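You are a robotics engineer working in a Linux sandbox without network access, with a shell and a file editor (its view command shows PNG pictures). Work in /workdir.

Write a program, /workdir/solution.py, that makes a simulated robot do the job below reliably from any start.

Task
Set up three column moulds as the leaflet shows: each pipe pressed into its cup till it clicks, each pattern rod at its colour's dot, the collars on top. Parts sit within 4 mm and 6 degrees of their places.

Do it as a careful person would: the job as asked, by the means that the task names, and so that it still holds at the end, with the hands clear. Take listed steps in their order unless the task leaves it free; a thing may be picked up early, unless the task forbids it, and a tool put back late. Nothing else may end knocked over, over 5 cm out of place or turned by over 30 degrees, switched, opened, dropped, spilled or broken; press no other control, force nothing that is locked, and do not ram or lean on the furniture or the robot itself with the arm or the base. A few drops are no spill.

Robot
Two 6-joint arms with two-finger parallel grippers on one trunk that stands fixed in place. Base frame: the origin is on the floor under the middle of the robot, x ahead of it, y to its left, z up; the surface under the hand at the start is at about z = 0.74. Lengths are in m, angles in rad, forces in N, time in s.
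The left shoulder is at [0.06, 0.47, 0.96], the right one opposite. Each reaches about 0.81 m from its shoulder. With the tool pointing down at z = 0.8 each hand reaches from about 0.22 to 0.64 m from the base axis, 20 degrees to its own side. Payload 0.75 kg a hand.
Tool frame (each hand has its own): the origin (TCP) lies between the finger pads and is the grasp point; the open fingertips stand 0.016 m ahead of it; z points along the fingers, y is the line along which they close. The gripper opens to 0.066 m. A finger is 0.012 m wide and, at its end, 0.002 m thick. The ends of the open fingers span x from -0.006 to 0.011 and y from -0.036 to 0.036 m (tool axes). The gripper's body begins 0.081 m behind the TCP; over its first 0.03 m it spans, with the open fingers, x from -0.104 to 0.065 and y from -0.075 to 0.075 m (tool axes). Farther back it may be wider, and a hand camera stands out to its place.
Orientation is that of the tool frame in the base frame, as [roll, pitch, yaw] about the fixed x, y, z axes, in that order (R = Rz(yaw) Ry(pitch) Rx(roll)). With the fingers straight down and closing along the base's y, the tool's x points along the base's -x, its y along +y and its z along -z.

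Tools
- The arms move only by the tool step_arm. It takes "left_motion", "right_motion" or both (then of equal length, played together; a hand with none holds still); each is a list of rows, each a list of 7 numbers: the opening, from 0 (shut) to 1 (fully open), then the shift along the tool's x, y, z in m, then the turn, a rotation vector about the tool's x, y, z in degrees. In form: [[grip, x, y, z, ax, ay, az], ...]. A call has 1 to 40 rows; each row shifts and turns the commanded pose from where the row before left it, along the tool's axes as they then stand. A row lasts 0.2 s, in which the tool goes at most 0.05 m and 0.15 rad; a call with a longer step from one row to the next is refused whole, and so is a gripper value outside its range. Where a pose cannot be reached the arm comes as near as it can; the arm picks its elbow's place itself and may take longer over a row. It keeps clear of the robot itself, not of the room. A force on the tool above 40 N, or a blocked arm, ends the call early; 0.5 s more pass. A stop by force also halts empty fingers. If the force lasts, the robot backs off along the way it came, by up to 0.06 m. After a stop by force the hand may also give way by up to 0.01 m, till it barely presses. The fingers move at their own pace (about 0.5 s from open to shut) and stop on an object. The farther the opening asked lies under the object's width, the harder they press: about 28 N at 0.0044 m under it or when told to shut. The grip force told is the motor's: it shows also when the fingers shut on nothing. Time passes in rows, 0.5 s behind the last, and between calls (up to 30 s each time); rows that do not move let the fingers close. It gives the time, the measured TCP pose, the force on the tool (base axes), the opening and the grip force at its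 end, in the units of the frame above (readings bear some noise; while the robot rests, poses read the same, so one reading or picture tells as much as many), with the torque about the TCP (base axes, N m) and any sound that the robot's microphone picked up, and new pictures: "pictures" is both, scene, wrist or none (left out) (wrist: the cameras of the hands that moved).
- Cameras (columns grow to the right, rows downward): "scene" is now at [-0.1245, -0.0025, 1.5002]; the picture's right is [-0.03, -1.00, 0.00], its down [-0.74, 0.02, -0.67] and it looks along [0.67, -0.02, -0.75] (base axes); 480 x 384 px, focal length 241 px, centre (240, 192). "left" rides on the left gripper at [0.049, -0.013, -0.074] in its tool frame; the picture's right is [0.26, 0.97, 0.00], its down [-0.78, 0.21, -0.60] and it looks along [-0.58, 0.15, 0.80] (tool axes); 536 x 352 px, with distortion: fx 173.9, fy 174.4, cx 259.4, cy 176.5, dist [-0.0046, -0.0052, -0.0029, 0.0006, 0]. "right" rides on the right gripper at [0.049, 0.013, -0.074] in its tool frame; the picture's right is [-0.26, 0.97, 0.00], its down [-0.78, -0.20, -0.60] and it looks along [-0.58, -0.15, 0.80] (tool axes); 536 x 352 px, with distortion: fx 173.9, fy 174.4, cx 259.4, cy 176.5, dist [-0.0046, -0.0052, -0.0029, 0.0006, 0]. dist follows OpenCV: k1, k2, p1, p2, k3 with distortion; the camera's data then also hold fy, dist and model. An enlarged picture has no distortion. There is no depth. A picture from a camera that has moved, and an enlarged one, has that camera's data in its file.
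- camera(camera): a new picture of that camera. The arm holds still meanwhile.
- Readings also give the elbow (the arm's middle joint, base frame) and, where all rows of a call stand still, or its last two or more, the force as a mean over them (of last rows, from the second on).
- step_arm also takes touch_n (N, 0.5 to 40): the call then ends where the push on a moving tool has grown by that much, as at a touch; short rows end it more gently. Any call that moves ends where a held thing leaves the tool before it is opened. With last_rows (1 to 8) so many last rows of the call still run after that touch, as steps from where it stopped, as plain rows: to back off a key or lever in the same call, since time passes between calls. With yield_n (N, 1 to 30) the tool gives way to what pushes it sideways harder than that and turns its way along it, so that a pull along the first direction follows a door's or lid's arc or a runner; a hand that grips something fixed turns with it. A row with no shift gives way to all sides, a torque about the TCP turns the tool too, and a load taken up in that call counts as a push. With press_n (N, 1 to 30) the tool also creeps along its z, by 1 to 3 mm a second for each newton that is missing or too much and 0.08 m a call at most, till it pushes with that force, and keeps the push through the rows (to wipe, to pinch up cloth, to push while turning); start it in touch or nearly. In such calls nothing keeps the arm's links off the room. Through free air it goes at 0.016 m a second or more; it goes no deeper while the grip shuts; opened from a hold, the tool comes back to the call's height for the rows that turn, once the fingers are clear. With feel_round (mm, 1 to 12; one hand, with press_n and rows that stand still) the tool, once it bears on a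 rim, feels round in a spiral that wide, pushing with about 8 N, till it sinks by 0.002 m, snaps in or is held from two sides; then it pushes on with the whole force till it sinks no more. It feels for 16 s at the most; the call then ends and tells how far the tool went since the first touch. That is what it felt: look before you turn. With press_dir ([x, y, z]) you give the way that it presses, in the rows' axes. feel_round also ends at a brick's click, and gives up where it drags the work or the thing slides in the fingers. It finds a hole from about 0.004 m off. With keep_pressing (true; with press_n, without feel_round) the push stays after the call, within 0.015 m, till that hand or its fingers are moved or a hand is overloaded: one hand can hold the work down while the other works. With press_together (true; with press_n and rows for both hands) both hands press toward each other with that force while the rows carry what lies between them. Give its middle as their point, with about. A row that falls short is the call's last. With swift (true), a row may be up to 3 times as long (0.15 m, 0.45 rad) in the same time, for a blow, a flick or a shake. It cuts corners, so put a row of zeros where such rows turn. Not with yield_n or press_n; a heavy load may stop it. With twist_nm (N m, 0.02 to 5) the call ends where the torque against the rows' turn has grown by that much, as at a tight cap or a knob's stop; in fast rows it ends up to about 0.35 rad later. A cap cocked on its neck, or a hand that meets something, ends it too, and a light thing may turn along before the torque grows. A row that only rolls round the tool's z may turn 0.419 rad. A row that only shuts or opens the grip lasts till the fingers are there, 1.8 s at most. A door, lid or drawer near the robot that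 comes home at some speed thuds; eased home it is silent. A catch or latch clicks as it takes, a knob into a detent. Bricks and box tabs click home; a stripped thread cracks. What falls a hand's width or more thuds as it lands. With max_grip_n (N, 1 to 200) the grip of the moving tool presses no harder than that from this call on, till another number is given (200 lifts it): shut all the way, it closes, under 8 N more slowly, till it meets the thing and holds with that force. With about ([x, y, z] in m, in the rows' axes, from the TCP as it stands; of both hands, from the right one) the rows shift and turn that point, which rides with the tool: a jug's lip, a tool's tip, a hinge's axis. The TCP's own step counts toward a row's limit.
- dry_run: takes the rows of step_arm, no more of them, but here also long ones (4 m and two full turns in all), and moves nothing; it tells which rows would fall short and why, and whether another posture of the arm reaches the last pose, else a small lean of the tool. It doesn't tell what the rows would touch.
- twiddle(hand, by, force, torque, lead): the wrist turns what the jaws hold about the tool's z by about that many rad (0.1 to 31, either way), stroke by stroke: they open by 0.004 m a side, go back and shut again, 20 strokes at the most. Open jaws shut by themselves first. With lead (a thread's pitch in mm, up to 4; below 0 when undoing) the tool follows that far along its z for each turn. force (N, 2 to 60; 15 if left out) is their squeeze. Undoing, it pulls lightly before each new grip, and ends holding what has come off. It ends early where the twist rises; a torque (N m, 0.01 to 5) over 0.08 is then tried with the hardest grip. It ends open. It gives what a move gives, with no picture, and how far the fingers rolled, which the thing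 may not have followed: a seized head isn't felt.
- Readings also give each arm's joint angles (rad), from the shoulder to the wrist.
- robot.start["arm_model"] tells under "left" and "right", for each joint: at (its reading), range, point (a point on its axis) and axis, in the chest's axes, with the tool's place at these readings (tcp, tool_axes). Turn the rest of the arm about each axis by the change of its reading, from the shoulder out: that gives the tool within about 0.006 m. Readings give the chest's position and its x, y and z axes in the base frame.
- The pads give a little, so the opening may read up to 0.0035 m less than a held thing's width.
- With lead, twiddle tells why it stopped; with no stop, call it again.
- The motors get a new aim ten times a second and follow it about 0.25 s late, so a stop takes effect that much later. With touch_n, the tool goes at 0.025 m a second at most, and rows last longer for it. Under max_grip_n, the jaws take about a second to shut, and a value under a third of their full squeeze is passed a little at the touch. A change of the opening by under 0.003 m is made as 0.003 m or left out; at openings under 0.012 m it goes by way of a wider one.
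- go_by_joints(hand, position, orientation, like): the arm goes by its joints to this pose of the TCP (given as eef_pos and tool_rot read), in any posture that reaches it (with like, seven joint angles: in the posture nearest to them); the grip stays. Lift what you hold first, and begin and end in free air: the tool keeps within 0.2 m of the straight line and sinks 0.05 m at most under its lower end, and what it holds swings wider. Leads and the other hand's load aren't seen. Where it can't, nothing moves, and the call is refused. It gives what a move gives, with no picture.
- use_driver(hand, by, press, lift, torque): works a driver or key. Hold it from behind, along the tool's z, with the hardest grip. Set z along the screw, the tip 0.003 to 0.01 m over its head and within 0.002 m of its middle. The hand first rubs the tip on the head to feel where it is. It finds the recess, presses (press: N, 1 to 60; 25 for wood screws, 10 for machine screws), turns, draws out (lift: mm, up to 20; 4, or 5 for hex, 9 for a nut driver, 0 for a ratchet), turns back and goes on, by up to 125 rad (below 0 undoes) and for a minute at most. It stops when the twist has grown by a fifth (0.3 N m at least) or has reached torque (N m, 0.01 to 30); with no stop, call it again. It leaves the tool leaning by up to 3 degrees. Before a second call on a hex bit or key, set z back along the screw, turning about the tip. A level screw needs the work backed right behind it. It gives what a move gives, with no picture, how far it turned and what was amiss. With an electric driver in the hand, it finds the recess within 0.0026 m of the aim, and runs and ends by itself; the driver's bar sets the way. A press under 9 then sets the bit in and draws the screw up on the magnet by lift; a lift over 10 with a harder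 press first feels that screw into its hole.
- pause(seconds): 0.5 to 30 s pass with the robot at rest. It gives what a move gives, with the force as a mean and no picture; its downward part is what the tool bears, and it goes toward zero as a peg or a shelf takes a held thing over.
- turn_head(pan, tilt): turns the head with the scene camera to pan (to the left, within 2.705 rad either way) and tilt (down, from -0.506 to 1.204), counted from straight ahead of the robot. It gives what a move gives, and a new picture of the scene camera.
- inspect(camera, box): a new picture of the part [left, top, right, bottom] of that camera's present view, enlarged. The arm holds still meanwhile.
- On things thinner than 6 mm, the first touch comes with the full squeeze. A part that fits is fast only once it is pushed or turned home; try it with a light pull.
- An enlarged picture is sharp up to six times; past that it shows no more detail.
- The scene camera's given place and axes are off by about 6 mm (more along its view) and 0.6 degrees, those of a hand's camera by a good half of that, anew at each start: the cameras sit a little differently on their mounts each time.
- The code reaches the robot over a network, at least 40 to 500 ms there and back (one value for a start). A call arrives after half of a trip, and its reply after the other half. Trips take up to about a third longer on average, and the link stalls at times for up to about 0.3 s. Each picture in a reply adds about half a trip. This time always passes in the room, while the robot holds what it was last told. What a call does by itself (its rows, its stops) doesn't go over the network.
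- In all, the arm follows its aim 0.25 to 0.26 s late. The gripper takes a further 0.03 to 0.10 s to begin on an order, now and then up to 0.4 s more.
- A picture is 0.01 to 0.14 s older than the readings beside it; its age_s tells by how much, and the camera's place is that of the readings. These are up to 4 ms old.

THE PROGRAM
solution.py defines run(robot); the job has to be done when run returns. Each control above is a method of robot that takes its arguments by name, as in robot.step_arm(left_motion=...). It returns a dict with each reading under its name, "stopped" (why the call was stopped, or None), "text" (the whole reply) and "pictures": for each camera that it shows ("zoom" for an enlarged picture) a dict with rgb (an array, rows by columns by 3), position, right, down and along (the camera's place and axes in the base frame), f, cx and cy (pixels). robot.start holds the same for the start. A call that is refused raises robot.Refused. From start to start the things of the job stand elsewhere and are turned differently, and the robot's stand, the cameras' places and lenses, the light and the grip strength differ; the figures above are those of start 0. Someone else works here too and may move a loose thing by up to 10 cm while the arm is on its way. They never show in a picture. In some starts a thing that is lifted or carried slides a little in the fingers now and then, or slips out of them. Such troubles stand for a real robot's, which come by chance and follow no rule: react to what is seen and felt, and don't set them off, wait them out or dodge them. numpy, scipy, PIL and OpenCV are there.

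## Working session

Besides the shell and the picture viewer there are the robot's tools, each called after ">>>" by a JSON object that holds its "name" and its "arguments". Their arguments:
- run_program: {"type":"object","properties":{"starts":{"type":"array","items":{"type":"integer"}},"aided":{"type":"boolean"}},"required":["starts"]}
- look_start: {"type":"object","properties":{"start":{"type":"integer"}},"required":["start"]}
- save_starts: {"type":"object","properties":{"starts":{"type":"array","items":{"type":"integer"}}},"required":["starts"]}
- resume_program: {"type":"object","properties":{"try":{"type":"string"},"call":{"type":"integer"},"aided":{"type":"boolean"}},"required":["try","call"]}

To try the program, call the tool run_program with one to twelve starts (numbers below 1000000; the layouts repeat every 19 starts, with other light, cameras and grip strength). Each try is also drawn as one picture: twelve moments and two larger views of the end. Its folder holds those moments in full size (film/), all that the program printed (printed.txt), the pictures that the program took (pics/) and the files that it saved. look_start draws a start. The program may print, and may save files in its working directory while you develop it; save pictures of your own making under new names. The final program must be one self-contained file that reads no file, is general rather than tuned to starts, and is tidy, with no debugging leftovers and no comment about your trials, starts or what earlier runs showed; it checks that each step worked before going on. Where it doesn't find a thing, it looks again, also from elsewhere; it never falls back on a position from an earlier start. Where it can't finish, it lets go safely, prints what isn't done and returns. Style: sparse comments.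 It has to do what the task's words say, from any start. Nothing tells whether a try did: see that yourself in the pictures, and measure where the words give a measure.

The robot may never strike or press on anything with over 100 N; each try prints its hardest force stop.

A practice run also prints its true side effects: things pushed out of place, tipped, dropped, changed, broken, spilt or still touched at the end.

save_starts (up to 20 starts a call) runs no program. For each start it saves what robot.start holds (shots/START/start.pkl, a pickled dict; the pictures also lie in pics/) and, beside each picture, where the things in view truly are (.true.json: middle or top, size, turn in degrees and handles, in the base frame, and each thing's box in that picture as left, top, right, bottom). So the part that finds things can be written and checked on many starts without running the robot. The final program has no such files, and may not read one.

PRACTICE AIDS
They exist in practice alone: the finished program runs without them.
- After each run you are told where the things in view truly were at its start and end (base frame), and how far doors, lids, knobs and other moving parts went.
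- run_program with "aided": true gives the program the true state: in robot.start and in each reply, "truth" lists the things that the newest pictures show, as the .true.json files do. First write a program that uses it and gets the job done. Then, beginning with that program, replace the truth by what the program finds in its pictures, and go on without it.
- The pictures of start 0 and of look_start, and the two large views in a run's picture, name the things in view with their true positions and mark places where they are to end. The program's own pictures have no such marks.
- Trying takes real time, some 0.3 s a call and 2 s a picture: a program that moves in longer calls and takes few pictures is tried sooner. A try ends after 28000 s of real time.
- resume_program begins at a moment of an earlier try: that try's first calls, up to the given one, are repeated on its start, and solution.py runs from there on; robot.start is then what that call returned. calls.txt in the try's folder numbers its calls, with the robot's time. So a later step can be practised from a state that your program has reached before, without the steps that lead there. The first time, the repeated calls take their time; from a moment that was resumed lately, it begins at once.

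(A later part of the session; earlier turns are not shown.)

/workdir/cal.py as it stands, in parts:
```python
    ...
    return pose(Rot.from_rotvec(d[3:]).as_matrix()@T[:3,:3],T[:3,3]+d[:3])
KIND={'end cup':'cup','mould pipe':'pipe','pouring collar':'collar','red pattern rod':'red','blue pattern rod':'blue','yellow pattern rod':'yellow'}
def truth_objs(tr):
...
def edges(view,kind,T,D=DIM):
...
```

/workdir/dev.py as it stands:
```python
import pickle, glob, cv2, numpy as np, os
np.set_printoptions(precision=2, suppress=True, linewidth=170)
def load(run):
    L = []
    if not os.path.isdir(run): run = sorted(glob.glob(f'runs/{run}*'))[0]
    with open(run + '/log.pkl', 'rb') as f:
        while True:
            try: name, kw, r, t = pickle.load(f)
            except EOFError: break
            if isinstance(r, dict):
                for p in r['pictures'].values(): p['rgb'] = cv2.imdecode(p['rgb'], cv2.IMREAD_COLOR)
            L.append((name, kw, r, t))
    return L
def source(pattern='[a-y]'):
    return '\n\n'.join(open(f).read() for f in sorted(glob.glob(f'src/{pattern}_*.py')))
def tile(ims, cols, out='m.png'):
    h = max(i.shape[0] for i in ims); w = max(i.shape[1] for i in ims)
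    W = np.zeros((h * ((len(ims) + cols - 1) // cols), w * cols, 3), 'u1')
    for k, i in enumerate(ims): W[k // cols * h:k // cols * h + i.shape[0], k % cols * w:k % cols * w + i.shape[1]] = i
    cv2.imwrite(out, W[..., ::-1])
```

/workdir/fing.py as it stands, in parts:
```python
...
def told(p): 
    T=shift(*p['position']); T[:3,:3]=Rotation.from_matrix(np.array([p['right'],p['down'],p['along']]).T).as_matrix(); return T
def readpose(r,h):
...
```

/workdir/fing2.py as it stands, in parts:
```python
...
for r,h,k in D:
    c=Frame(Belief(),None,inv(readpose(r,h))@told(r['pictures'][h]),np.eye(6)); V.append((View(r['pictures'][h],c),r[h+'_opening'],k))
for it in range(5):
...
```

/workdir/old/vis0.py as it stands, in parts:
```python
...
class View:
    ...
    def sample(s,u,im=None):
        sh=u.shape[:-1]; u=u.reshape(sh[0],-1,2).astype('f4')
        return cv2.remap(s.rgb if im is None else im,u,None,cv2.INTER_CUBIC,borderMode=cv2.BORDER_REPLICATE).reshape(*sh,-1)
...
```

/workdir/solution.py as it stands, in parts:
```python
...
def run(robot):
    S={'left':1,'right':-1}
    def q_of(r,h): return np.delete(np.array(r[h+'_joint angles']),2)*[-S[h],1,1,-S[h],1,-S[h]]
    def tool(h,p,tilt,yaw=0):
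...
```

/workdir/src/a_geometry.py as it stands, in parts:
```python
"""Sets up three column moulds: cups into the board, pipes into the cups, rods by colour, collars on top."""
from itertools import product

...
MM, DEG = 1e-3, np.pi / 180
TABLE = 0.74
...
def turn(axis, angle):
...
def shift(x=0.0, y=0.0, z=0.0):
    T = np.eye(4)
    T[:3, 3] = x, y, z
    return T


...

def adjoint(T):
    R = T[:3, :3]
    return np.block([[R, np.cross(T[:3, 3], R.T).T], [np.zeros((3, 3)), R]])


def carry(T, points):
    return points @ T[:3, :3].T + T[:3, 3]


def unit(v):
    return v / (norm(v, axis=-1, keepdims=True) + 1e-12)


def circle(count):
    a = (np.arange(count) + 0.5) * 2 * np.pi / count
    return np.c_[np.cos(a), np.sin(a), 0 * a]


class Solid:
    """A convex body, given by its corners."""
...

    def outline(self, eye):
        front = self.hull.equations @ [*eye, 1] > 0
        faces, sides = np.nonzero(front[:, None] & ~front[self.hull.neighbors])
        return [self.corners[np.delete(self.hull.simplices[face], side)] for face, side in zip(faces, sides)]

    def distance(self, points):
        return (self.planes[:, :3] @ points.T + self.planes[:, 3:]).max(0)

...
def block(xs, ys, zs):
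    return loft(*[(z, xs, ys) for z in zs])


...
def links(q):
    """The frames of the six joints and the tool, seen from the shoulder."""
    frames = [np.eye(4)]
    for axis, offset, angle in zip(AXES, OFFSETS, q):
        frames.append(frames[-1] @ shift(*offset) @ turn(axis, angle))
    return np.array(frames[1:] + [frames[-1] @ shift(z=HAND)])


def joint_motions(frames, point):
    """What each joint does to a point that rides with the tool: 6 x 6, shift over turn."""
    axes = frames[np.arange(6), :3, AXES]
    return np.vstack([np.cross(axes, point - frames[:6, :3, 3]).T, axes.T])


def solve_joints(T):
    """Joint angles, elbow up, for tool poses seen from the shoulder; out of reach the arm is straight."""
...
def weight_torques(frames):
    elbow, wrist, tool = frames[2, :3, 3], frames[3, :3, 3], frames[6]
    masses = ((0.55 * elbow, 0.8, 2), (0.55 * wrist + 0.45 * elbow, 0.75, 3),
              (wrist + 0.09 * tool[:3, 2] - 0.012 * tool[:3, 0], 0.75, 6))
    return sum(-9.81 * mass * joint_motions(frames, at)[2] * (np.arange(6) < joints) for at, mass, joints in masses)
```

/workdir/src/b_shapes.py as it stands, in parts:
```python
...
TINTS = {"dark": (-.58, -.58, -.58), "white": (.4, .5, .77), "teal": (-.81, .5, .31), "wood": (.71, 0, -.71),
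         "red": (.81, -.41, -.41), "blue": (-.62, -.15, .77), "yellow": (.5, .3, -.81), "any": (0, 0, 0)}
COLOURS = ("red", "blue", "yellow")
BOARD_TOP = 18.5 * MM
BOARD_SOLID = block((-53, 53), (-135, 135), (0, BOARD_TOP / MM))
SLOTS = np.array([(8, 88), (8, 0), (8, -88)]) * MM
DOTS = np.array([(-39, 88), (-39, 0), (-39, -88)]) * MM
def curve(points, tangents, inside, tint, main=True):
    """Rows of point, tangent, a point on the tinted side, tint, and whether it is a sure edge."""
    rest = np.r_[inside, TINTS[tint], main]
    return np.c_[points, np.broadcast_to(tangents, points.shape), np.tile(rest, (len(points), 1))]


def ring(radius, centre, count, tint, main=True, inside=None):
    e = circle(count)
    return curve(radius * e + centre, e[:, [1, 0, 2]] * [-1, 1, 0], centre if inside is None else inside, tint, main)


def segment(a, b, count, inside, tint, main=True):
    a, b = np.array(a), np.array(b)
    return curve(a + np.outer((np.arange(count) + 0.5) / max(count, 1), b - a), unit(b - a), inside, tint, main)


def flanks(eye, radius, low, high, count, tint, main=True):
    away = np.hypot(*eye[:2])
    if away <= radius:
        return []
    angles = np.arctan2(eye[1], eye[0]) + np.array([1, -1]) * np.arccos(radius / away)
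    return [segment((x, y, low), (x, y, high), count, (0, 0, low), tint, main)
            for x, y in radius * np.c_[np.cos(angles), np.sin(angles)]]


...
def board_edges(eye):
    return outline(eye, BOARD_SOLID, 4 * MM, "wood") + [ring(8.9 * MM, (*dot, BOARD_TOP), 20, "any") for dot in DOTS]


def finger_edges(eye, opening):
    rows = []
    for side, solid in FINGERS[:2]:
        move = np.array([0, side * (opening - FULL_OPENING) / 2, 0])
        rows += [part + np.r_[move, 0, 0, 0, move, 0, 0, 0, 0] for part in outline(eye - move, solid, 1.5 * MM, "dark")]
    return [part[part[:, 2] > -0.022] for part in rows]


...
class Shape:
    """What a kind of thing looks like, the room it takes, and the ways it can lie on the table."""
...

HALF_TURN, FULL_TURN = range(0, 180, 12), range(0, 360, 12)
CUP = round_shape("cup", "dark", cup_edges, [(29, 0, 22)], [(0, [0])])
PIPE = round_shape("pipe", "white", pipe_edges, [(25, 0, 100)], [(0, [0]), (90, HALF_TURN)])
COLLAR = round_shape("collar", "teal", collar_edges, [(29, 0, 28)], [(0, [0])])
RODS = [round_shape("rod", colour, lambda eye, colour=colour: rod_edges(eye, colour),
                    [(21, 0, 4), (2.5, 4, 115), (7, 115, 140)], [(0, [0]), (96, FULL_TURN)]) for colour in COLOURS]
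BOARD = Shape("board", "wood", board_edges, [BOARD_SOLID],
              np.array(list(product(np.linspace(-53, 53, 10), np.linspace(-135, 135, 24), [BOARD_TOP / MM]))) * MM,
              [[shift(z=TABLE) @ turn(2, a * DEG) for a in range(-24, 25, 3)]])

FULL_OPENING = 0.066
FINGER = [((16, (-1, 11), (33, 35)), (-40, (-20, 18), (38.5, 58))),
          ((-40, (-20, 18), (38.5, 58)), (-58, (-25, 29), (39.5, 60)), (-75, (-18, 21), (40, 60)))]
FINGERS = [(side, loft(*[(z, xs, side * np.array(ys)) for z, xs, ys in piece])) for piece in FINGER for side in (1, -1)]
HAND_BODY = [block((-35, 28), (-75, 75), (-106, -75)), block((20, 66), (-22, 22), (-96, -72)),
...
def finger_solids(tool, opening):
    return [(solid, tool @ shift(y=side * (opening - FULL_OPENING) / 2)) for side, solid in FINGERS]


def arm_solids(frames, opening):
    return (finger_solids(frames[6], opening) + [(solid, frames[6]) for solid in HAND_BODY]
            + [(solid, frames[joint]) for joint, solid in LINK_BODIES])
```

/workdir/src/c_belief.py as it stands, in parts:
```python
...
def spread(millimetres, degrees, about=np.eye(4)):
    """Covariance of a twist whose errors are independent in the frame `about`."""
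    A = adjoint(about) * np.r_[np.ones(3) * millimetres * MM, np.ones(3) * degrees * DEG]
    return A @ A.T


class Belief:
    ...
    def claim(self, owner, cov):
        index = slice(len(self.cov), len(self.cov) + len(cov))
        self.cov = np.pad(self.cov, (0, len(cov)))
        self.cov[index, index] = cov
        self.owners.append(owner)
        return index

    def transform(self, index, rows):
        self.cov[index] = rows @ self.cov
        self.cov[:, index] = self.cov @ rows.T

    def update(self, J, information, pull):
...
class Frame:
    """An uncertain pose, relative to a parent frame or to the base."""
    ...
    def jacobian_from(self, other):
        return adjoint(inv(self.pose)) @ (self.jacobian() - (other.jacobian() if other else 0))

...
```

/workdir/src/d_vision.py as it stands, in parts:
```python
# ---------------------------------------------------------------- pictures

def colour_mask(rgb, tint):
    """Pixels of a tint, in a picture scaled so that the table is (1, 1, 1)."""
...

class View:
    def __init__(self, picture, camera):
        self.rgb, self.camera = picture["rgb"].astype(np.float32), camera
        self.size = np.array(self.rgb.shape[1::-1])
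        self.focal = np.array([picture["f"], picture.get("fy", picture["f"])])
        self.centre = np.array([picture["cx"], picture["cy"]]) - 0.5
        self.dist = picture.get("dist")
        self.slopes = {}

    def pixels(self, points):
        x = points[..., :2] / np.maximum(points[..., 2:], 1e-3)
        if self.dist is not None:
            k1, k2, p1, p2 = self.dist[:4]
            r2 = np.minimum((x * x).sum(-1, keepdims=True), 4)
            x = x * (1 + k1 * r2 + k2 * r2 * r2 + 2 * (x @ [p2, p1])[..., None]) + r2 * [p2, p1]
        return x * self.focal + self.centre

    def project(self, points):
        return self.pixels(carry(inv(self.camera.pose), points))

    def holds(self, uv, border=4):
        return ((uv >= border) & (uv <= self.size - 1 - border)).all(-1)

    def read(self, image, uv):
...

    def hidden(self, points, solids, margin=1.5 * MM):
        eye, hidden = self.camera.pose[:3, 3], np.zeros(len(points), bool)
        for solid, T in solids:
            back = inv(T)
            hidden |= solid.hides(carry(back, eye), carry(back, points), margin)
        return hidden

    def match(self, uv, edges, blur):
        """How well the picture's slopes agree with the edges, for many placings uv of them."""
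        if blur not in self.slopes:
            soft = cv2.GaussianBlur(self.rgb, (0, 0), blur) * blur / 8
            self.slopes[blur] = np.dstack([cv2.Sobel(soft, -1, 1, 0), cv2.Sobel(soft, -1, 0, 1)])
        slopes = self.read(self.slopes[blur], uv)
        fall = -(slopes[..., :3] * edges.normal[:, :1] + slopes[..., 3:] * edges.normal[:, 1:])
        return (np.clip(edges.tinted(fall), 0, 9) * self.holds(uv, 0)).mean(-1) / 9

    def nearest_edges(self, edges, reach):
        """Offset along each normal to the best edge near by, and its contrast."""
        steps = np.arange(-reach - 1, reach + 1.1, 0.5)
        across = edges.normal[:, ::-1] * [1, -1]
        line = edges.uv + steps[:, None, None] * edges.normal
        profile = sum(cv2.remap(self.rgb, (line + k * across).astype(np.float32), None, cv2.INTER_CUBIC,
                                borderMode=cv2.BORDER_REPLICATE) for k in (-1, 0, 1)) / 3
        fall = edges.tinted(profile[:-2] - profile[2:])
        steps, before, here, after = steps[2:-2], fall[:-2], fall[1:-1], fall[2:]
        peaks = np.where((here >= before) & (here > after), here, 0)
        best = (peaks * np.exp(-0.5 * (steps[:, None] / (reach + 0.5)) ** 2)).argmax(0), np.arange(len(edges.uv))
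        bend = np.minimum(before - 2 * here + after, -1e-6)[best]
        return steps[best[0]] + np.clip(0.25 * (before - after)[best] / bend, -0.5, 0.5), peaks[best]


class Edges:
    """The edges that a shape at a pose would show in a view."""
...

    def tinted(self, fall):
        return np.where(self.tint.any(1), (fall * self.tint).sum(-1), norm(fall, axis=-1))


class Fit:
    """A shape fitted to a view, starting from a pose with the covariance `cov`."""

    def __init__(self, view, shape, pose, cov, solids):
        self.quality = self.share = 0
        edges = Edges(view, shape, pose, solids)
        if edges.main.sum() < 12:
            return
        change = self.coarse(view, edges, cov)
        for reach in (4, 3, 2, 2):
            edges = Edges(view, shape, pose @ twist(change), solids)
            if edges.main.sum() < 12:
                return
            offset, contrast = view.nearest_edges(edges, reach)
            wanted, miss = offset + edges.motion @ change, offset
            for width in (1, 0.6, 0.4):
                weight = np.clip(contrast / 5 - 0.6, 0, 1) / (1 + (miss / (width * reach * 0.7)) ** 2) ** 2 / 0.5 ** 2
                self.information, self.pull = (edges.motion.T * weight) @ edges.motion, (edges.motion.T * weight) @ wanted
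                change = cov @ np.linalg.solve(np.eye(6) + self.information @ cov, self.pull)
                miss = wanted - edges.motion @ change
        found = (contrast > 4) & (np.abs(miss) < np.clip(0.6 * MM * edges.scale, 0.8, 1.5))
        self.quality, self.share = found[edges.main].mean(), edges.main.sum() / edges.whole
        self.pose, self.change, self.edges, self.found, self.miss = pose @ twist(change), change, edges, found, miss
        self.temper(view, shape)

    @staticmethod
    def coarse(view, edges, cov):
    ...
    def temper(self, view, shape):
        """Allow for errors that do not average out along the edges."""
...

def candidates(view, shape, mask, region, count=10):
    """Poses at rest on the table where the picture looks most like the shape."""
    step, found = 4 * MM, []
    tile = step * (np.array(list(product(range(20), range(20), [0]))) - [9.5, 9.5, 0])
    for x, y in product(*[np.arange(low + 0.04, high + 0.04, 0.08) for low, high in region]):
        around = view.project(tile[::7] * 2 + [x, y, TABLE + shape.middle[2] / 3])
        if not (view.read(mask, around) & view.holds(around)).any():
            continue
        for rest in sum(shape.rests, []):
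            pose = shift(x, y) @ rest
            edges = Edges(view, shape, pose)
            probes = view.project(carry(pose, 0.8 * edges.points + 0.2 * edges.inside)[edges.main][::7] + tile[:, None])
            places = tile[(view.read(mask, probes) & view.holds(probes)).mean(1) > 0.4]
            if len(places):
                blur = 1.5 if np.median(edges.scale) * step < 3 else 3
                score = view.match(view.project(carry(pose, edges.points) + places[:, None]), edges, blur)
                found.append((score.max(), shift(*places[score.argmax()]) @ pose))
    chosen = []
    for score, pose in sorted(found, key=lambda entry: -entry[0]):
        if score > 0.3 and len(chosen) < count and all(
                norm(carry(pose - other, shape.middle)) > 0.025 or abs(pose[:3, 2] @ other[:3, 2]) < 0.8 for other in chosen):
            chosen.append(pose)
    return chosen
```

```bash
cd /workdir && python3 - <<'EOF'
s=open('src/b_shapes.py').read()
a=s.index("FINGER = ["); b=s.index("FINGERS = [")
s=s[:a]+'''FINGER = [((16, (-1.8, 8), (33, 35)), (-40, (-21.6, 19), (38.3, 60))),
          ((-40, (-21.6, 19), (38.3, 60)), (-48, (-24, 25), (39, 64)), (-58, (-25, 28), (40, 62)), (-75, (-18, 21), (41, 58)))]
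'''+s[b:]
open('src/b_shapes.py','w').write(s)
EOF
cat > src/e_arm.py <<'EOF'
# ---------------------------------------------------------------- an arm: where it truly is, and how to move it

def camera_pose(picture):
    T = shift(*picture["position"])
    T[:3, :3] = Rotation.from_matrix(np.array([picture["right"], picture["down"], picture["along"]]).T).as_matrix()
    return T


STIFFNESS = np.array([80, 220, 300, 30, 80, 15])
SLACK, COUNT = 4e-3, 1.53e-3


def lag(q):
    """How far each joint sags past its command, and how far friction keeps it behind."""
    load = weight_torques(links(q))
    return (np.array([0, 0.8 + 2.75 * load[1], 8, 10 * load[3], 3.5, 0]) * 1e-3,
            np.array([4.7, 2.2 + 1.6 * abs(load[1]), 8, 2.3, 2.5, 4.4]) * 1e-3)


class Arm:
    def __init__(self, robot, belief, name):
        self.robot, self.belief, self.name = robot, belief, name
        self.side = 1 if name == "left" else -1
        self.shoulder = shift(0.06, 0.47 * self.side, 0.96)
        self.base = Frame(belief, None, self.shoulder, spread(4, 0.2))
        # joint reading errors: six lasting ones, and six that change with the posture
        self.errors = np.zeros(12)
        self.index = belief.claim(self, np.diag(np.repeat([1.2 * DEG, SLACK], 6) ** 2))
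        self.q = self.joints_in(robot.start)
        self.opening, self.grip, self.held = robot.start[name + "_opening"], 1.0, None
        self.aim, self.sense, self.trim = self.q, np.zeros(6), np.zeros(6)
        mount = inv(self.pose) @ camera_pose(robot.start["pictures"][name])
        self.camera = Frame(belief, self, mount, spread((2.2, 2.2, 3), 0.3))

    def joints_in(self, reply):
        s = -self.side
        return np.delete(reply[self.name + "_joint angles"], 2) * [s, 1, 1, s, 1, s]

    def frames(self, q=None):
        return self.base.pose @ links((self.q if q is None else q) + self.errors[:6] + self.errors[6:])

    @property
    def pose(self):
        return self.frames()[6]

    def joints_for(self, T):
        return solve_joints(inv(self.base.pose) @ T) - self.errors[:6] - self.errors[6:]

    def correct(self, change):
        self.errors = self.errors + change

    def jacobian(self):
        J = self.base.jacobian()
        J[:, self.index] = np.tile(joint_motions(self.frames(), np.zeros(3)), 2)
        return J

    def take_readings(self, reply):
        q = self.joints_in(reply)
        kept = np.exp(-np.abs(q - self.q).max() / 0.5)
        passing = np.arange(self.index.start + 6, self.index.stop)
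        self.belief.transform(passing, kept * np.eye(len(self.belief.cov))[passing])
        self.belief.cov[passing, passing] += (1 - kept ** 2) * SLACK ** 2 + COUNT ** 2 / 4
        self.errors[6:] *= kept
        self.q, self.opening = q, reply[self.name + "_opening"]
EOF
cat > src/f_world.py <<'EOF'
# ---------------------------------------------------------------- the things on the table

WORKSPACE = ((0.2, 0.84), (-0.76, 0.52))


def lying_spread(shape, pose, millimetres, degrees):
    """Covariance of a thing that rests on the table."""
    about = inv(pose) @ shift(*carry(pose, shape.middle))
    return spread((millimetres, millimetres, 0.15), (0.1, 0.1, degrees), about)


class Thing(Frame):
    def __init__(self, belief, shape):
        super().__init__(belief, None, np.eye(4), np.zeros((6, 6)))
        self.shape, self.known, self.slot = shape, False, None

    @property
    def middle(self):
        return carry(self.pose, self.shape.middle)

    def solids(self):
        return [(solid, self.pose) for solid in self.shape.solids]

    def lay(self, pose, millimetres, degrees):
        self.known, self.slot = True, None
        self.put(None, pose, lying_spread(self.shape, pose, millimetres, degrees))


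class World:
    def __init__(self, robot):
        self.robot, self.belief = robot, Belief()
        self.head = Frame(self.belief, None, camera_pose(robot.start["pictures"]["scene"]), np.zeros((6, 6)))
        self.eye = Frame(self.belief, self.head, np.eye(4), spread((4, 4, 7), 0.4))
        self.arms = [Arm(robot, self.belief, name) for name in ("left", "right")]
        self.board = Thing(self.belief, BOARD)
        self.parts = [Thing(self.belief, shape) for shape in RODS + 3 * [COLLAR] + 3 * [CUP] + 3 * [PIPE]]

    def things(self, but=()):
        return [thing for thing in [self.board] + self.parts if thing.known and thing not in but]

    def screens(self, view, but=()):
        """The solids that can hide something in a view."""
        solids = [solid for thing in self.things(but) for solid in thing.solids()]
        for arm in self.arms:
            own = view.camera is arm.camera
            solids += finger_solids(arm.pose, arm.opening) if own else arm_solids(arm.frames(), arm.opening)
        return solids

    def track(self, view, thing):
        """Corrects the estimate by a thing's edges. True: seen, False: not there, None: can't tell."""
        for again in (False, True):
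            J = thing.jacobian_from(view.camera)
            fit = Fit(view, thing.shape, thing.pose, J @ self.belief.cov @ J.T, self.screens(view, [thing]))
            if fit.share < 0.2 or np.median(fit.edges.scale) * thing.shape.size < 7:
                return None
            if fit.quality < 0.55 or fit.surprise > 5:
                return False if fit.share > 0.5 else None
            before = self.belief.cov.copy()
            self.belief.update(J, fit.information, fit.pull)
            if again or norm(fit.change[3:5]) < 1.5 * DEG:
                return True
            self.belief.cov = before

    def check_mount(self, view, arm):
        shape = Shape("fingers", "dark", lambda eye: finger_edges(eye, arm.opening), [],
                      np.array([(0, -0.033, 0), (0, 0.033, 0.016)]), [])
        J = adjoint(inv(arm.pose)) @ (arm.jacobian() - arm.camera.jacobian())
        fit = Fit(view, shape, arm.pose, J @ self.belief.cov @ J.T, [])
        if fit.quality > 0.7:
            self.belief.update(J, fit.information, fit.pull)
        return fit.quality > 0.7

    def table_scaled(self, view):
        spots = np.array(list(product(np.arange(0.28, 0.66, 0.01), np.arange(-0.5, 0.3, 0.01), [TABLE])))
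        uv = view.project(spots)
        colours = view.read(view.rgb, uv[view.holds(uv) & ~view.hidden(spots, self.screens(view))])
        return cv2.blur(view.rgb, (3, 3)) / (np.median(colours, axis=0) if len(colours) else 100)

    def search(self, view):
        """Looks for all that is not known."""
        rgb, places = self.table_scaled(view), {}
        for least in (0.8, 0.62):
            for thing in [self.board] + self.parts:
                shape = thing.shape
                if thing.known:
                    continue
                if shape not in places:
                    places[shape] = candidates(view, shape, colour_mask(rgb, shape.tint), WORKSPACE)
                fits = [self.try_place(view, shape, pose) for pose in places[shape] if self.has_room(shape, pose, 6 * MM)]
                fits = [fit for fit in fits if fit.share > 0.4 and fit.quality > least and self.has_room(shape, fit.pose, 3 * MM)]
                if fits:
                    best = max(fits, key=lambda fit: fit.quality + 0.2 * fit.share)
                    thing.lay(settled(shape, best.pose), 4, 4)
                    thing.known = bool(self.track(view, thing))

    def try_place(self, view, shape, pose):
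        J = adjoint(inv(pose)) @ view.camera.jacobian()
        return Fit(view, shape, pose, J @ self.belief.cov @ J.T + lying_spread(shape, pose, 3, 4), self.screens(view))

    def has_room(self, shape, pose, overlap):
        points = np.vstack([carry(pose, shape.points), carry(pose, shape.middle)])
        return all(solid.distance(carry(inv(T), points)).min() > -overlap for thing in self.things() for solid, T in thing.solids())


def settled(shape, pose):
    """The pose at rest on the table that is nearest to an estimate."""
    rest = min((poses[0] for poses in shape.rests), key=lambda T: abs(T[2, 2] - pose[2, 2]))
    axis = 2 if abs(rest[2, 2]) < 0.7 else 0
    rest = turn(2, np.arctan2(pose[1, axis], pose[0, axis]) - np.arctan2(rest[1, axis], rest[0, axis])) @ rest
    return shift(*carry(pose - rest, shape.middle)[:2]) @ rest
EOF
python3 - <<'EOF'
s=open('/workdir/src/d_vision.py').read()
s=s.replace("""        self.temper(view, shape)
""","""        self.temper(view, shape)
        self.surprise = np.sqrt(change @ inv(cov + 1e-12 * np.eye(6)) @ change)
""")
s=s.replace("""        self.surprise = np.sqrt(change @ inv(cov + 1e-12 * np.eye(6)) @ change)
""","""        scaled = np.linalg.solve(np.eye(6) + self.information @ cov, self.pull)
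        self.surprise = np.sqrt(max(scaled @ cov @ scaled, 0))
""")
open('/workdir/src/d_vision.py','w').write(s)
EOF
cat > viz.py <<'EOF'
# helpers that need the program's namespace: exec after it
KIND={'end cup':'cup','mould pipe':'pipe','pouring collar':'collar','red pattern rod':'red','blue pattern rod':'blue','yellow pattern rod':'yellow'}
def label(t): return t.shape.tint if t.shape.name=='rod' else t.shape.name
def overlay(w,v,k=1.5,things=None,text=''):
    im=cv2.resize(np.clip(v.rgb,0,255).astype('u1'),None,fx=k,fy=k,interpolation=cv2.INTER_CUBIC)
    for t in things or w.things():
        e=Edges(v,t.shape,t.pose,w.screens(v,[t]))
        if len(e.uv)<2: continue
        off,con=v.nearest_edges(e,2); ok=(con>4)&(np.abs(off)<np.clip(0.6*MM*e.scale,0.8,1.5))
        for p,o in zip(e.uv,ok): cv2.circle(im,tuple(((p+0.5)*k*16-8).astype(int)),14,(0,255,0) if o else (255,0,255),-1,cv2.LINE_AA,4)
    cv2.putText(im,text,(4,14),0,0.5,(255,255,0),1,cv2.LINE_AA)
    return im
def truth_errors(w,truth):
    out=[]
    for t in w.parts:
        C=[np.array(x['centre']) for x in truth if KIND.get(x['name'])==label(t)]
        if t.known and C: d=min((t.middle-c for c in C),key=norm); out.append((label(t),d/MM))
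        elif not t.known: out.append((label(t),None))
    return out
EOF
cat > t_survey.py <<'EOF'
from dev import *
import sys,time,types
exec(source('[a-f]')); exec(open('viz.py').read())
R=[f'runs/007_start{s}' for s in range(10)]+[f'runs/008_start{s}' for s in range(10,19)]
def mosaic(P,f):
    lo=np.min([-np.array([p['cx'],p['cy']])*f/p['f'] for p in P],0); hi=np.max([(np.array([480,384])-[p['cx'],p['cy']])*f/p['f'] for p in P],0)
    size=tuple((hi-lo).astype(int)); out=np.zeros(size[::-1]+(3,),'u1')
    for p in P:
        k=f/p['f']; M=np.array([[k,0,(0.5-p['cx'])*k-lo[0]-0.5],[0,k,(0.5-p['cy'])*k-lo[1]-0.5]])
        cv2.warpAffine(p['rgb'],M,size,out,cv2.INTER_CUBIC,cv2.BORDER_TRANSPARENT)
    return dict(P[0],rgb=out,f=f,cx=-lo[0],cy=-lo[1])
def setup(s):
    L=[l for l in load(R[s]) if l[0]!='go_by_joints']
    w=World(types.SimpleNamespace(start=L[0][2]))
    for a in w.arms: a.take_readings(L[2][2])
    w.head.local=camera_pose(L[2][2]['pictures']['scene'])
    Z=[l[2]['pictures']['zoom'] for l in L[3:7]]
    return w,View(mosaic(Z,Z[2]['f']),w.eye),L
if __name__=='__main__':
  ims=[]
  for s in map(int,sys.argv[1:]):
    w,v,L=setup(s); t0=time.time(); w.search(v); truth=L[2][2]['truth']+L[0][2]['truth']
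    E=truth_errors(w,truth); print(s,'f',int(v.focal[0]),'t%.1f'%(time.time()-t0),'board',w.board.pose[:2,3]/MM,'missing',[n for n,d in E if d is None],'max err %.1f'%max(norm(d) for n,d in E if d is not None),end=' | ')
    ims.append(overlay(w,v,1))
    for l in L[7:9]:
        for a in w.arms:
            a.take_readings(l[2]); hv=View(l[2]['pictures'][a.name],a.camera); m=w.check_mount(hv,a)
            res=[w.track(hv,t) for t in w.things()]; print(int(m),''.join({True:'+',False:'X',None:'.'}[r] for r in res),end=' ')
            if len(sys.argv)==2: ims.append(overlay(w,hv,1.4))
    D=np.array([d for n,d in truth_errors(w,truth) if d is not None]); print('| mean',D.mean(0)[:2],'sd',D.std(0)[:2])
  tile(ims,2 if len(sys.argv)==2 else 3)
EOF
python3 t_survey.py 4
```

```text
4 f 708 t43.3 board [497.41 -25.23] missing ['collar', 'collar', 'collar'] max err 13.2 | 1 +.+.++++++ 1 .++++..... 1 +++..+++++ 1 +XX...+... | mean [-9.42 -4.78] sd [0.97 0.96]
```

View /workdir/m.png

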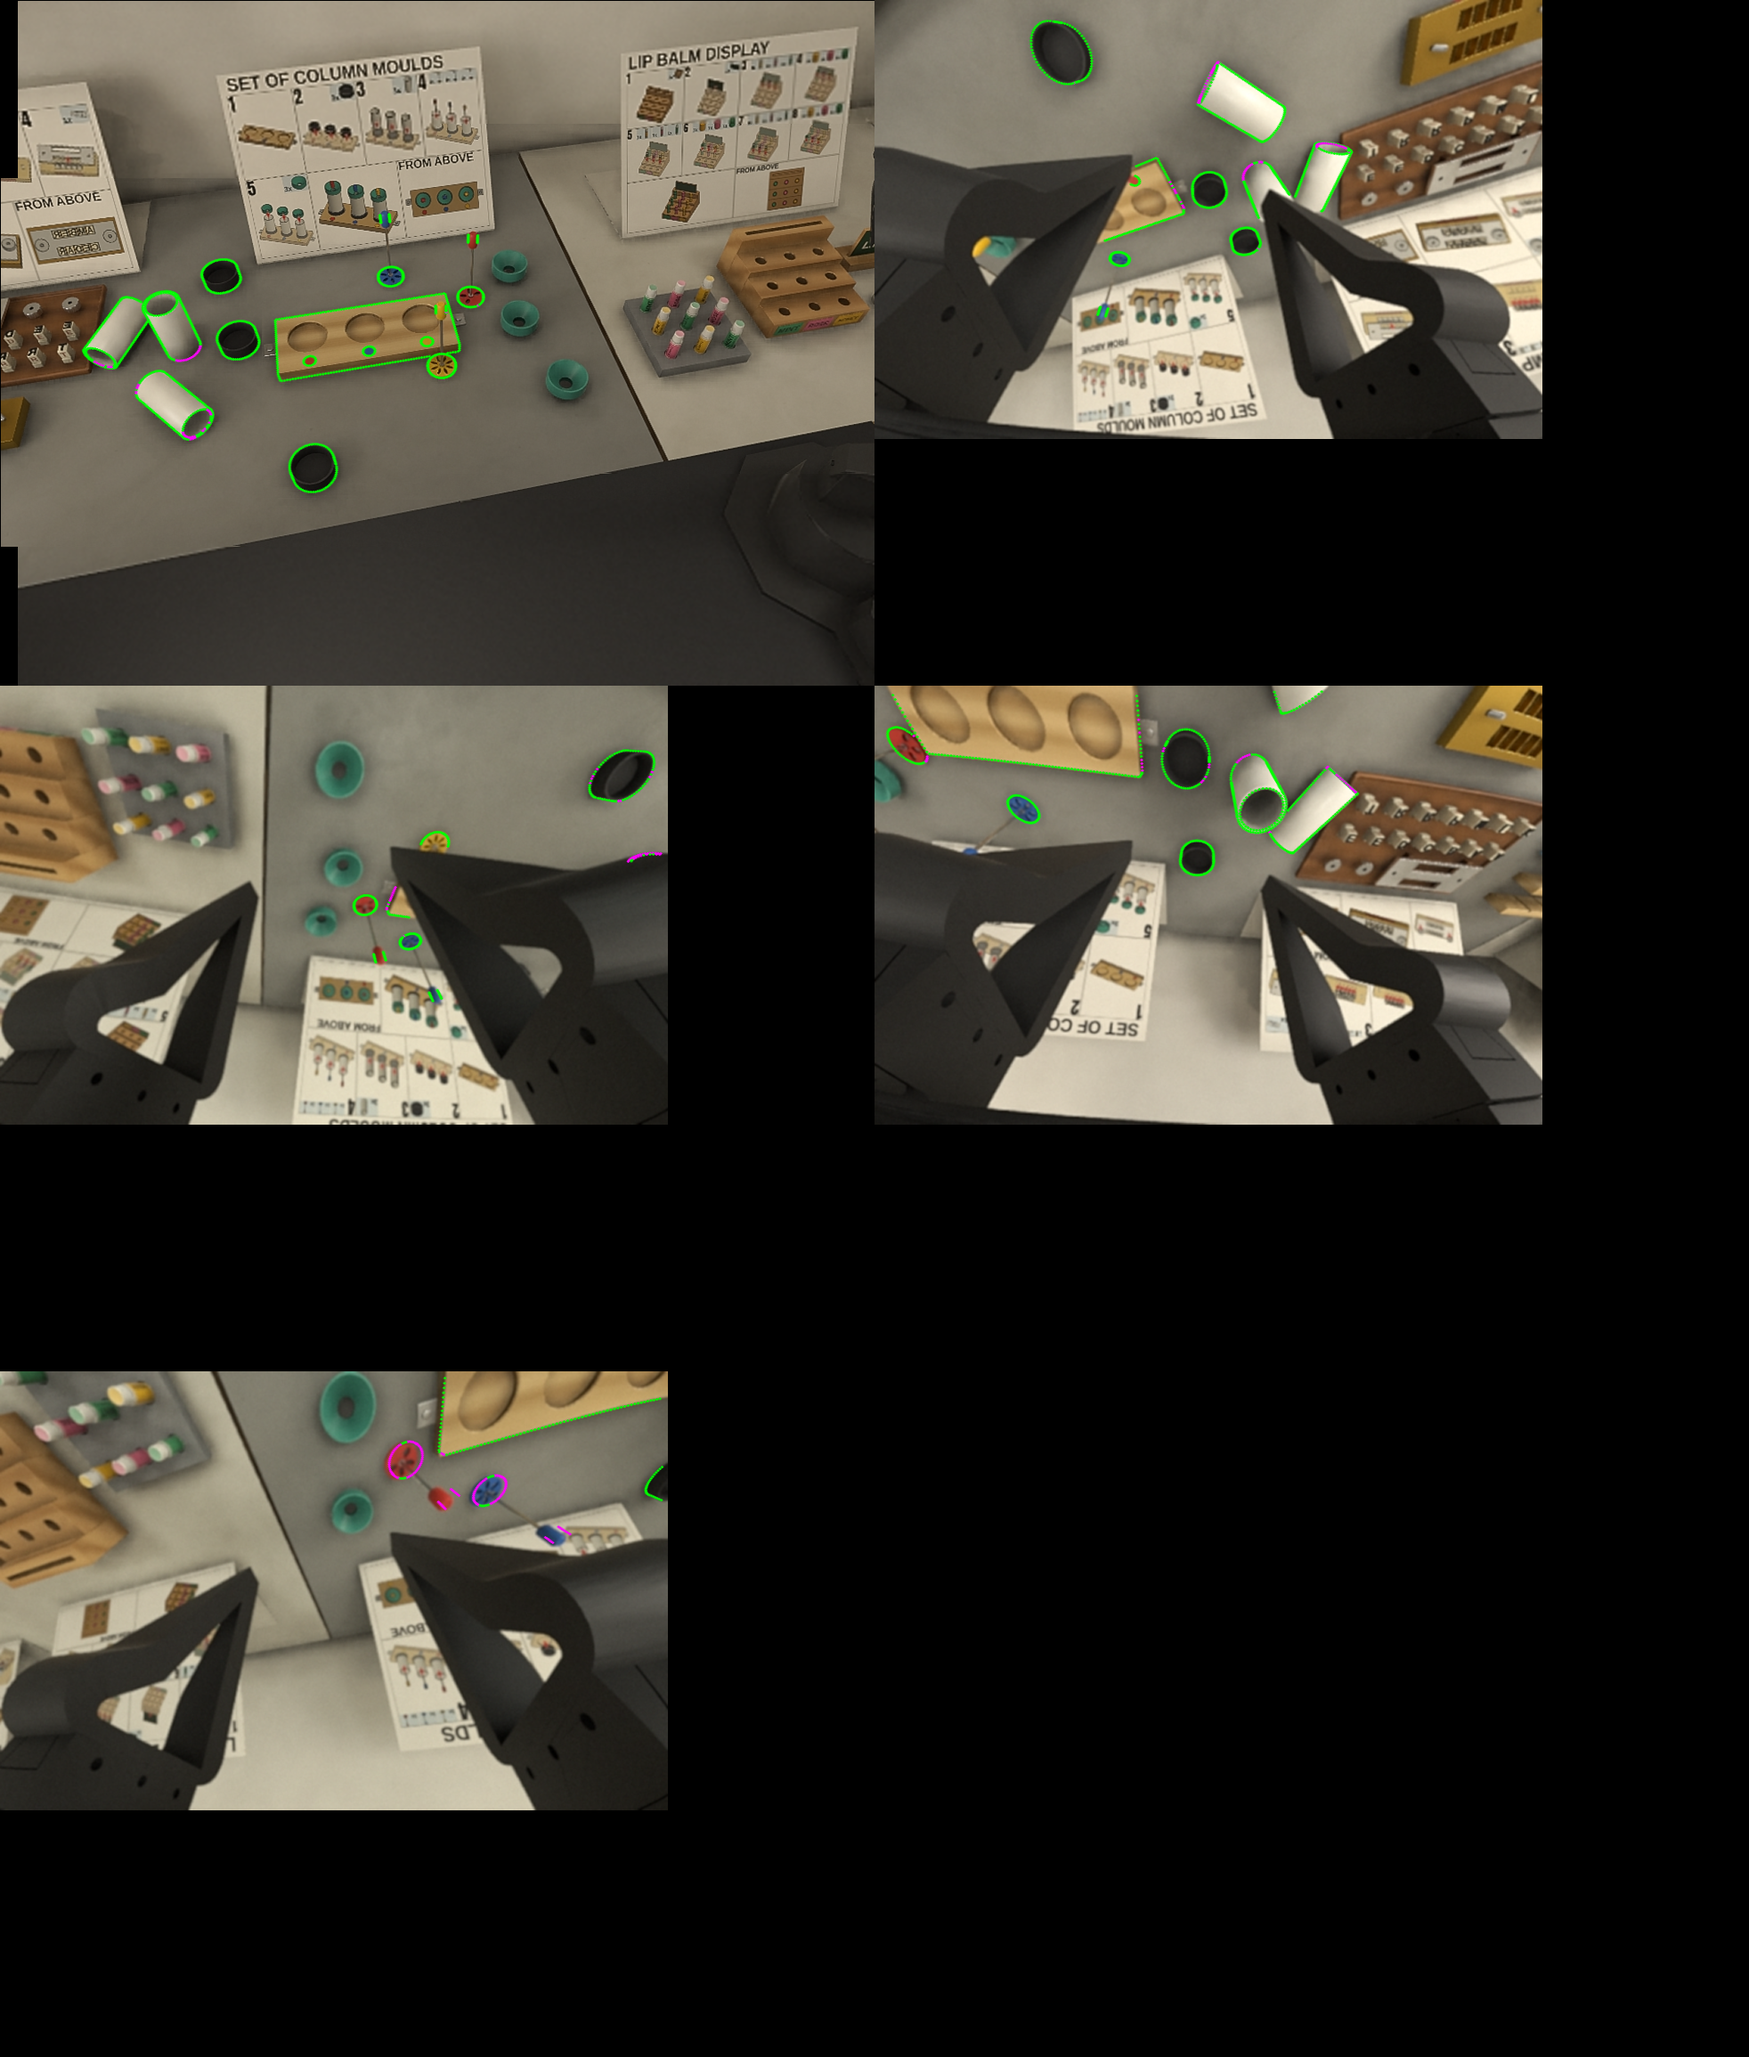

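```bash
cd /workdir && cat > t.py <<'EOF'
from t_survey import *
import cProfile,pstats
w,v,L=setup(4)
pr=cProfile.Profile(); pr.enable(); w.search(v); pr.disable(); pstats.Stats(pr).sort_stats('cumtime').print_stats(14)
# colour statistics from truth
for s in range(0,19,2):
    w,v,L=setup(s); rgb=w.table_scaled(v); out={}
    for x in L[2][2]['truth']:
        k=KIND.get(x['name'])
        if k in('collar','cup','pipe'): P=np.array(x['centre'])+circle(20)*0.012
        elif k: P=np.array([*x['centre'][:2],0.744])+circle(20)*0.016
        else: continue
        out[k]=np.median(v.read(rgb,v.project(P)),0)
    print(s,*[f'{k}{c}' for k,c in sorted(out.items())])
EOF
python3 t.py | cut -c1-170 | grep -v '^$'
```

```text
         7824556 function calls (7789507 primitive calls) in 49.222 seconds
   Ordered by: cumulative time
   List reduced from 235 to 14 due to restriction <14>
   ncalls  tottime  percall  cumtime  percall filename:lineno(function)
        1    0.003    0.003   49.243   49.243 <string>:657(search)
        7    2.880    0.411   41.559    5.937 <string>:488(candidates)
     2724    3.616    0.001   17.758    0.007 <string>:391(match)
     5779    0.549    0.000   13.787    0.002 <string>:418(__init__)
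   133226    8.413    0.000    8.413    0.000 {method 'reduce' of 'numpy.ufunc' objects}
     8698    0.071    0.000    8.183    0.001 <string>:374(project)
      117    0.094    0.001    6.671    0.057 <string>:440(__init__)
      107    0.008    0.000    6.280    0.059 <string>:674(try_place)
     3192    1.264    0.000    6.219    0.002 <string>:433(tinted)
     8815    3.954    0.000    5.986    0.001 <string>:380(read)
    15179    4.941    0.000    4.941    0.000 <string>:366(pixels)
     4534    0.230    0.000    4.390    0.001 <string>:182(cylinder)
     9400    1.439    0.000    4.140    0.000 <string>:377(holds)
    35470    0.265    0.000    4.127    0.000 <string>:157(curve)
0 blue[0.47 0.61 0.84] collar[0.47 0.96 0.94] cup[0.27 0.28 0.31] pipe[1.72 1.77 1.86] red[0.99 0.61 0.6 ] yellow[1.02 0.9  0.52]
2 blue[0.38 0.59 0.92] collar[0.47 0.91 0.88] cup[0.23 0.23 0.25] pipe[1.89 1.91 1.97] red[1.23 0.51 0.48] yellow[1.52 1.24 0.44]
4 blue[0.87 0.91 1.03] collar[0.42 0.85 0.82] cup[0.2  0.2  0.21] pipe[1.8  1.79 1.9 ] red[0.96 0.74 0.76] yellow[0.87 0.7  0.41]
6 blue[0.97 0.97 1.03] collar[0.45 0.67 0.68] cup[0.29 0.3  0.33] pipe[1.66 1.7  1.81] red[1.06 0.98 1.01] yellow[1.06 1.05 0.96]
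8 blue[0.41 0.62 1.02] collar[0.51 0.72 0.7 ] cup[0.26 0.26 0.29] pipe[1.72 1.72 1.81] red[1.09 0.45 0.43] yellow[1.31 1.07 0.45]
10 blue[0.89 0.91 1.  ] collar[0.58 1.05 1.02] cup[0.26 0.24 0.28] pipe[1.81 1.85 1.94] red[1.   0.88 0.9 ] yellow[1.04 1.01 0.8 ]
12 blue[0.5  0.67 0.99] collar[0.39 0.81 0.81] cup[0.28 0.28 0.3 ] pipe[1.67 1.73 1.87] red[1.22 0.91 0.92] yellow[0.97 0.84 0.5 ]
14 blue[0.43 0.64 0.97] collar[0.41 0.84 0.81] cup[0.27 0.27 0.29] pipe[1.94 1.97 2.09] red[1.09 0.48 0.45] yellow[1.34 1.1  0.41]
16 blue[0.61 0.72 1.01] collar[0.47 0.83 0.79] cup[0.18 0.17 0.18] pipe[1.85 1.86 1.95] red[1.06 0.59 0.57] yellow[0.99 0.91 0.57]
18 blue[0.46 0.67 1.02] collar[0.43 0.82 0.84] cup[0.23 0.23 0.25] pipe[1.74 1.74 1.82] red[1.04 0.5  0.48] yellow[1.14 0.93 0.49]
```

```bash
cd /workdir && python3 - <<'EOF'
s=open('src/a_geometry.py').read()
s=s.replace("from itertools import product","from functools import lru_cache\nfrom itertools import product")
s=s.replace("""def adjoint(T):
    R = T[:3, :3]
    return np.block([[R, np.cross(T[:3, 3], R.T).T], [np.zeros((3, 3)), R]])
""","""def cross(a, b):
    return a[..., [1, 2, 0]] * b[..., [2, 0, 1]] - a[..., [2, 0, 1]] * b[..., [1, 2, 0]]


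def adjoint(T):
    A = np.zeros((6, 6))
    A[:3, :3] = A[3:, 3:] = T[:3, :3]
    A[:3, 3:] = cross(T[:3, 3], T[:3, :3].T).T
    return A
""").replace("np.cross(","cross(").replace("def circle(count)","@lru_cache(None)\ndef circle(count)")
open('src/a_geometry.py','w').write(s)

s=open('src/b_shapes.py').read()
s=s.replace(""", "any": (0, 0, 0)}""","}")
s=s.replace("""    rest = np.r_[inside, TINTS[tint], main]
    return np.c_[points, np.broadcast_to(tangents, points.shape), np.tile(rest, (len(points), 1))]
""","""    rows = np.empty((len(points), 13))
    rows[:, :3], rows[:, 3:6], rows[:, 6:] = points, tangents, (*inside, *TINTS[tint], main)
    return rows
""").replace("def ring(","@lru_cache(None)\ndef ring(")
s=s.replace("""    angles = np.arctan2(eye[1], eye[0]) + np.array([1, -1]) * np.arccos(radius / away)
    return [segment((x, y, low), (x, y, high), count, (0, 0, low), tint, main)
            for x, y in radius * np.c_[np.cos(angles), np.sin(angles)]]""","""    angles = np.arctan2(eye[1], eye[0]) + np.array([1, -1]) * np.arccos(radius / away)
    return [segment((x, y, low), (x, y, high), count, (0, 0, (low + high) / 2), tint, main)
            for x, y in zip(radius * np.cos(angles), radius * np.sin(angles))]""")
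a=s.index("def outline"); b=s.index("def finger_edges")
s=s[:a]+'''def board_edges(eye, colours):
    curves = [ring(8.9 * MM, (*dot, BOARD_TOP), 24, colour) for dot, colour in zip(DOTS, colours)]
    corners = BOARD_HALF * [(1, 1), (-1, 1), (-1, -1), (1, -1)]
    for a, b in zip(corners, np.roll(corners, 1, 0)):
        middle, count = (a + b) / 2, int(norm(a - b) / 0.004)
        facing = (eye[:2] - middle) @ unit(middle) / norm(eye - [*middle, 0])
        if facing > 0.25:
            curves.append(segment((*a, 0), (*b, 0), count // 2, (0, 0, BOARD_TOP), "wood"))
            curves.append(segment((*a, BOARD_TOP), (*b, BOARD_TOP), count // 2, (0, 0, BOARD_TOP), "white", False))
        else:
            curves.append(segment((*a, BOARD_TOP), (*b, BOARD_TOP), count if facing < 0 else 0, (0, 0, BOARD_TOP), "wood"))
    return curves


'''+s[b:]
s=s.replace("""        rows += [part + np.r_[move, 0, 0, 0, move, 0, 0, 0, 0] for part in outline(eye - move, solid, 1.5 * MM, "dark")]
""","""        rows += [segment(a + move, b + move, int(norm(a - b) / 0.0015), solid.corners.mean(0) + move, "dark")
                 for a, b in solid.outline(eye - move)]
""")
s=s.replace("BOARD_TOP = 18.5 * MM\nBOARD_SOLID = block((-53, 53), (-135, 135), (0, BOARD_TOP / MM))","BOARD_HALF, BOARD_TOP = np.array([53, 135]) * MM, 18.5 * MM")
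a=s.index("BOARD = Shape("); b=s.index("FULL_OPENING = ")
s=s[:a]+s[b-1:]
s=s.replace("HALF_TURN, FULL_TURN",'''def board_shape(colours=()):
    top = np.array(list(product(np.linspace(-1, 1, 10), np.linspace(-1, 1, 24), [1]))) * [*BOARD_HALF, BOARD_TOP]
    return Shape("board", "wood", lambda eye: board_edges(eye, colours), [Solid(np.vstack([top, top * [1, 1, 0]]))], top,
                 [[shift(z=TABLE) @ turn(2, a * DEG) for a in range(-24, 25, 4)]])


HALF_TURN, FULL_TURN''',1)
open('src/b_shapes.py','w').write(s)

s=open('src/d_vision.py').read()
s=s.replace("np.cross(","cross(")
s=s.replace("""            r2 = np.minimum((x * x).sum(-1, keepdims=True), 4)""","""            r2 = np.minimum(x * x @ [[1], [1]], 4)""").replace("2 * (x @ [p2, p1])[..., None])","x @ [[2 * p2], [2 * p1]])")
a=s.index("    def holds"); b=s.index("    def hidden")
s=s[:a]+'''    def holds(self, uv):
        return ((uv >= 4) & (uv <= self.size - 5)).all(-1)

'''+s[b:]
s=s.replace("class View:",'''def sample(image, uv, method=cv2.INTER_NEAREST):
    values = cv2.remap(image, uv.reshape(len(uv), -1, 2).astype(np.float32), None, method)
    return values.reshape(uv.shape[:-1] + image.shape[2:])


class View:''')
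a=s.index("            self.slopes[blur] = np.dstack"); b=s.index("    def nearest_edges")
s=s[:a]+'''            self.slopes[blur] = cv2.Sobel(soft, -1, 1, 0), cv2.Sobel(soft, -1, 0, 1)
        fall = sum(np.einsum("pec,ec->pe", sample(slope, uv), (-edges.tint * normal[:, None]).astype(np.float32))
                   for slope, normal in zip(self.slopes[blur], edges.normal.T))
        return np.clip(fall, 0, 9).mean(1) / 9

'''+s[b:]
s=s.replace("""        profile = sum(cv2.remap(self.rgb, (line + k * across).astype(np.float32), None, cv2.INTER_CUBIC,
                                borderMode=cv2.BORDER_REPLICATE) for k in (-1, 0, 1)) / 3
        fall = edges.tinted(profile[:-2] - profile[2:])
""","""        profile = sum(sample(self.rgb, line + k * across, cv2.INTER_CUBIC) for k in (-1, 0, 1)) / 3
        fall = np.einsum("sec,ec->se", profile[:-2] - profile[2:], edges.tint)
""")
a=s.index("\n    def tinted"); b=s.index("\n\nclass Fit")
s=s[:a]+s[b:]
a=s.index("def candidates"); b=s.index("    chosen = []")
s=s[:a]+'''def candidates(view, shape, mask, region, count=8):
    """Poses at rest on the table where the picture looks most like the shape."""
    step, found, mask = 5 * MM, [], mask.astype(np.float32)
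    tile = step * (np.array(list(product(range(20), range(20), [0]))) - [9.5, 9.5, 0])
    for x, y in product(*[np.arange(low + 0.05, high + 0.05, 0.1) for low, high in region]):
        if sample(mask, view.project(tile * 1.6 + [x, y, TABLE + 0.01])).sum() < 3:
            continue
        for rest in sum(shape.rests, []):
            pose = shift(x, y) @ rest
            edges = Edges(view, shape, pose)
            uv = view.project(carry(pose, edges.points) + tile[:, None])
            rim, band = uv[:, edges.main][:, ::5], (edges.normal * edges.scale[:, None])[edges.main][::5] * 3.5 * MM
            likely = (sample(mask, rim - band) > sample(mask, rim + band)).mean(1) > 0.3
            if likely.any():
                score = view.match(uv[likely], edges, 1.5 if np.median(edges.scale) * step < 3 else 3)
                found.append((score.max(), shift(*tile[likely][score.argmax()]) @ pose))
'''+s[b:]
open('src/d_vision.py','w').write(s)
s=open('src/f_world.py').read()
s=s.replace("Thing(self.belief, BOARD)","Thing(self.belief, board_shape())")
s=s.replace("""        colours = view.read(view.rgb, uv[view.holds(uv) & ~view.hidden(spots, self.screens(view))])
""","""        colours = sample(view.rgb, uv)[view.holds(uv) & ~view.hidden(spots, self.screens(view))]
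""")
s=s.replace("""                    thing.known = bool(self.track(view, thing))
""","""                    thing.known = bool(self.track(view, thing))
            if self.board.known and not self.dots:
                self.read_dots(view, rgb)

    def read_dots(self, view, rgb):
        seen = sample(rgb, view.project(carry(self.board.pose, np.c_[DOTS, np.full(3, BOARD_TOP)])))
        self.dots = max(permutations(COLOURS), key=lambda order: (unit(seen) * [TINTS[colour] for colour in order]).sum())
        self.board.shape = board_shape(self.dots)
""").replace("        self.parts = [","        self.dots = ()\n        self.parts = [")
open('src/f_world.py','w').write(s)
s=open('src/a_geometry.py').read().replace("import product","import permutations, product"); open('src/a_geometry.py','w').write(s)
EOF
cat > t.py <<'EOF'
from t_survey import *
import cProfile,pstats
w,v,L=setup(4)
pr=cProfile.Profile(); pr.enable(); w.search(v); pr.disable(); pstats.Stats(pr).sort_stats('cumtime').print_stats(12)
print(w.dots,[t.known for t in w.parts])
for p in candidates(v,COLLAR,colour_mask(w.table_scaled(v),'teal'),WORKSPACE):
    f=w.try_place(v,COLLAR,p); print(p[:3,3],f.quality,f.share,w.has_room(COLLAR,p,0.006))
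EOF
OMP_NUM_THREADS=1 python3 t.py | cut -c1-170 | grep -v '^$'
```

```text
         1926254 function calls (1917285 primitive calls) in 26.461 seconds
   Ordered by: cumulative time
   List reduced from 232 to 12 due to restriction <12>
   ncalls  tottime  percall  cumtime  percall filename:lineno(function)
        1    0.002    0.002   26.472   26.472 <string>:673(search)
        7    6.936    0.991   23.246    3.321 <string>:504(candidates)
     4199    0.045    0.000   11.104    0.003 <string>:398(project)
     8782    6.712    0.001    6.712    0.001 <string>:390(pixels)
    43625    4.546    0.000    4.546    0.000 <string>:59(carry)
     4025    0.363    0.000    4.530    0.001 <string>:437(__init__)
       93    0.054    0.001    2.379    0.026 <string>:456(__init__)
       83    0.005    0.000    2.175    0.026 <string>:697(try_place)
    11029    0.088    0.000    1.490    0.000 <string>:376(sample)
      466    0.056    0.000    1.312    0.003 <string>:404(hidden)
    11029    1.200    0.000    1.200    0.000 {remap}
    80667    1.067    0.000    1.067    0.000 {method 'reduce' of 'numpy.ufunc' objects}
('red', 'blue', 'yellow') [True, True, True, False, False, False, True, True, True, True, True, True]
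[ 0.48 -0.26  0.74] 0.5975609756097561 1.0 True
[ 0.35 -0.3   0.74] 0.573170731707317 1.0 True
[ 0.59 -0.28  0.74] 0.5975609756097561 1.0 True
```

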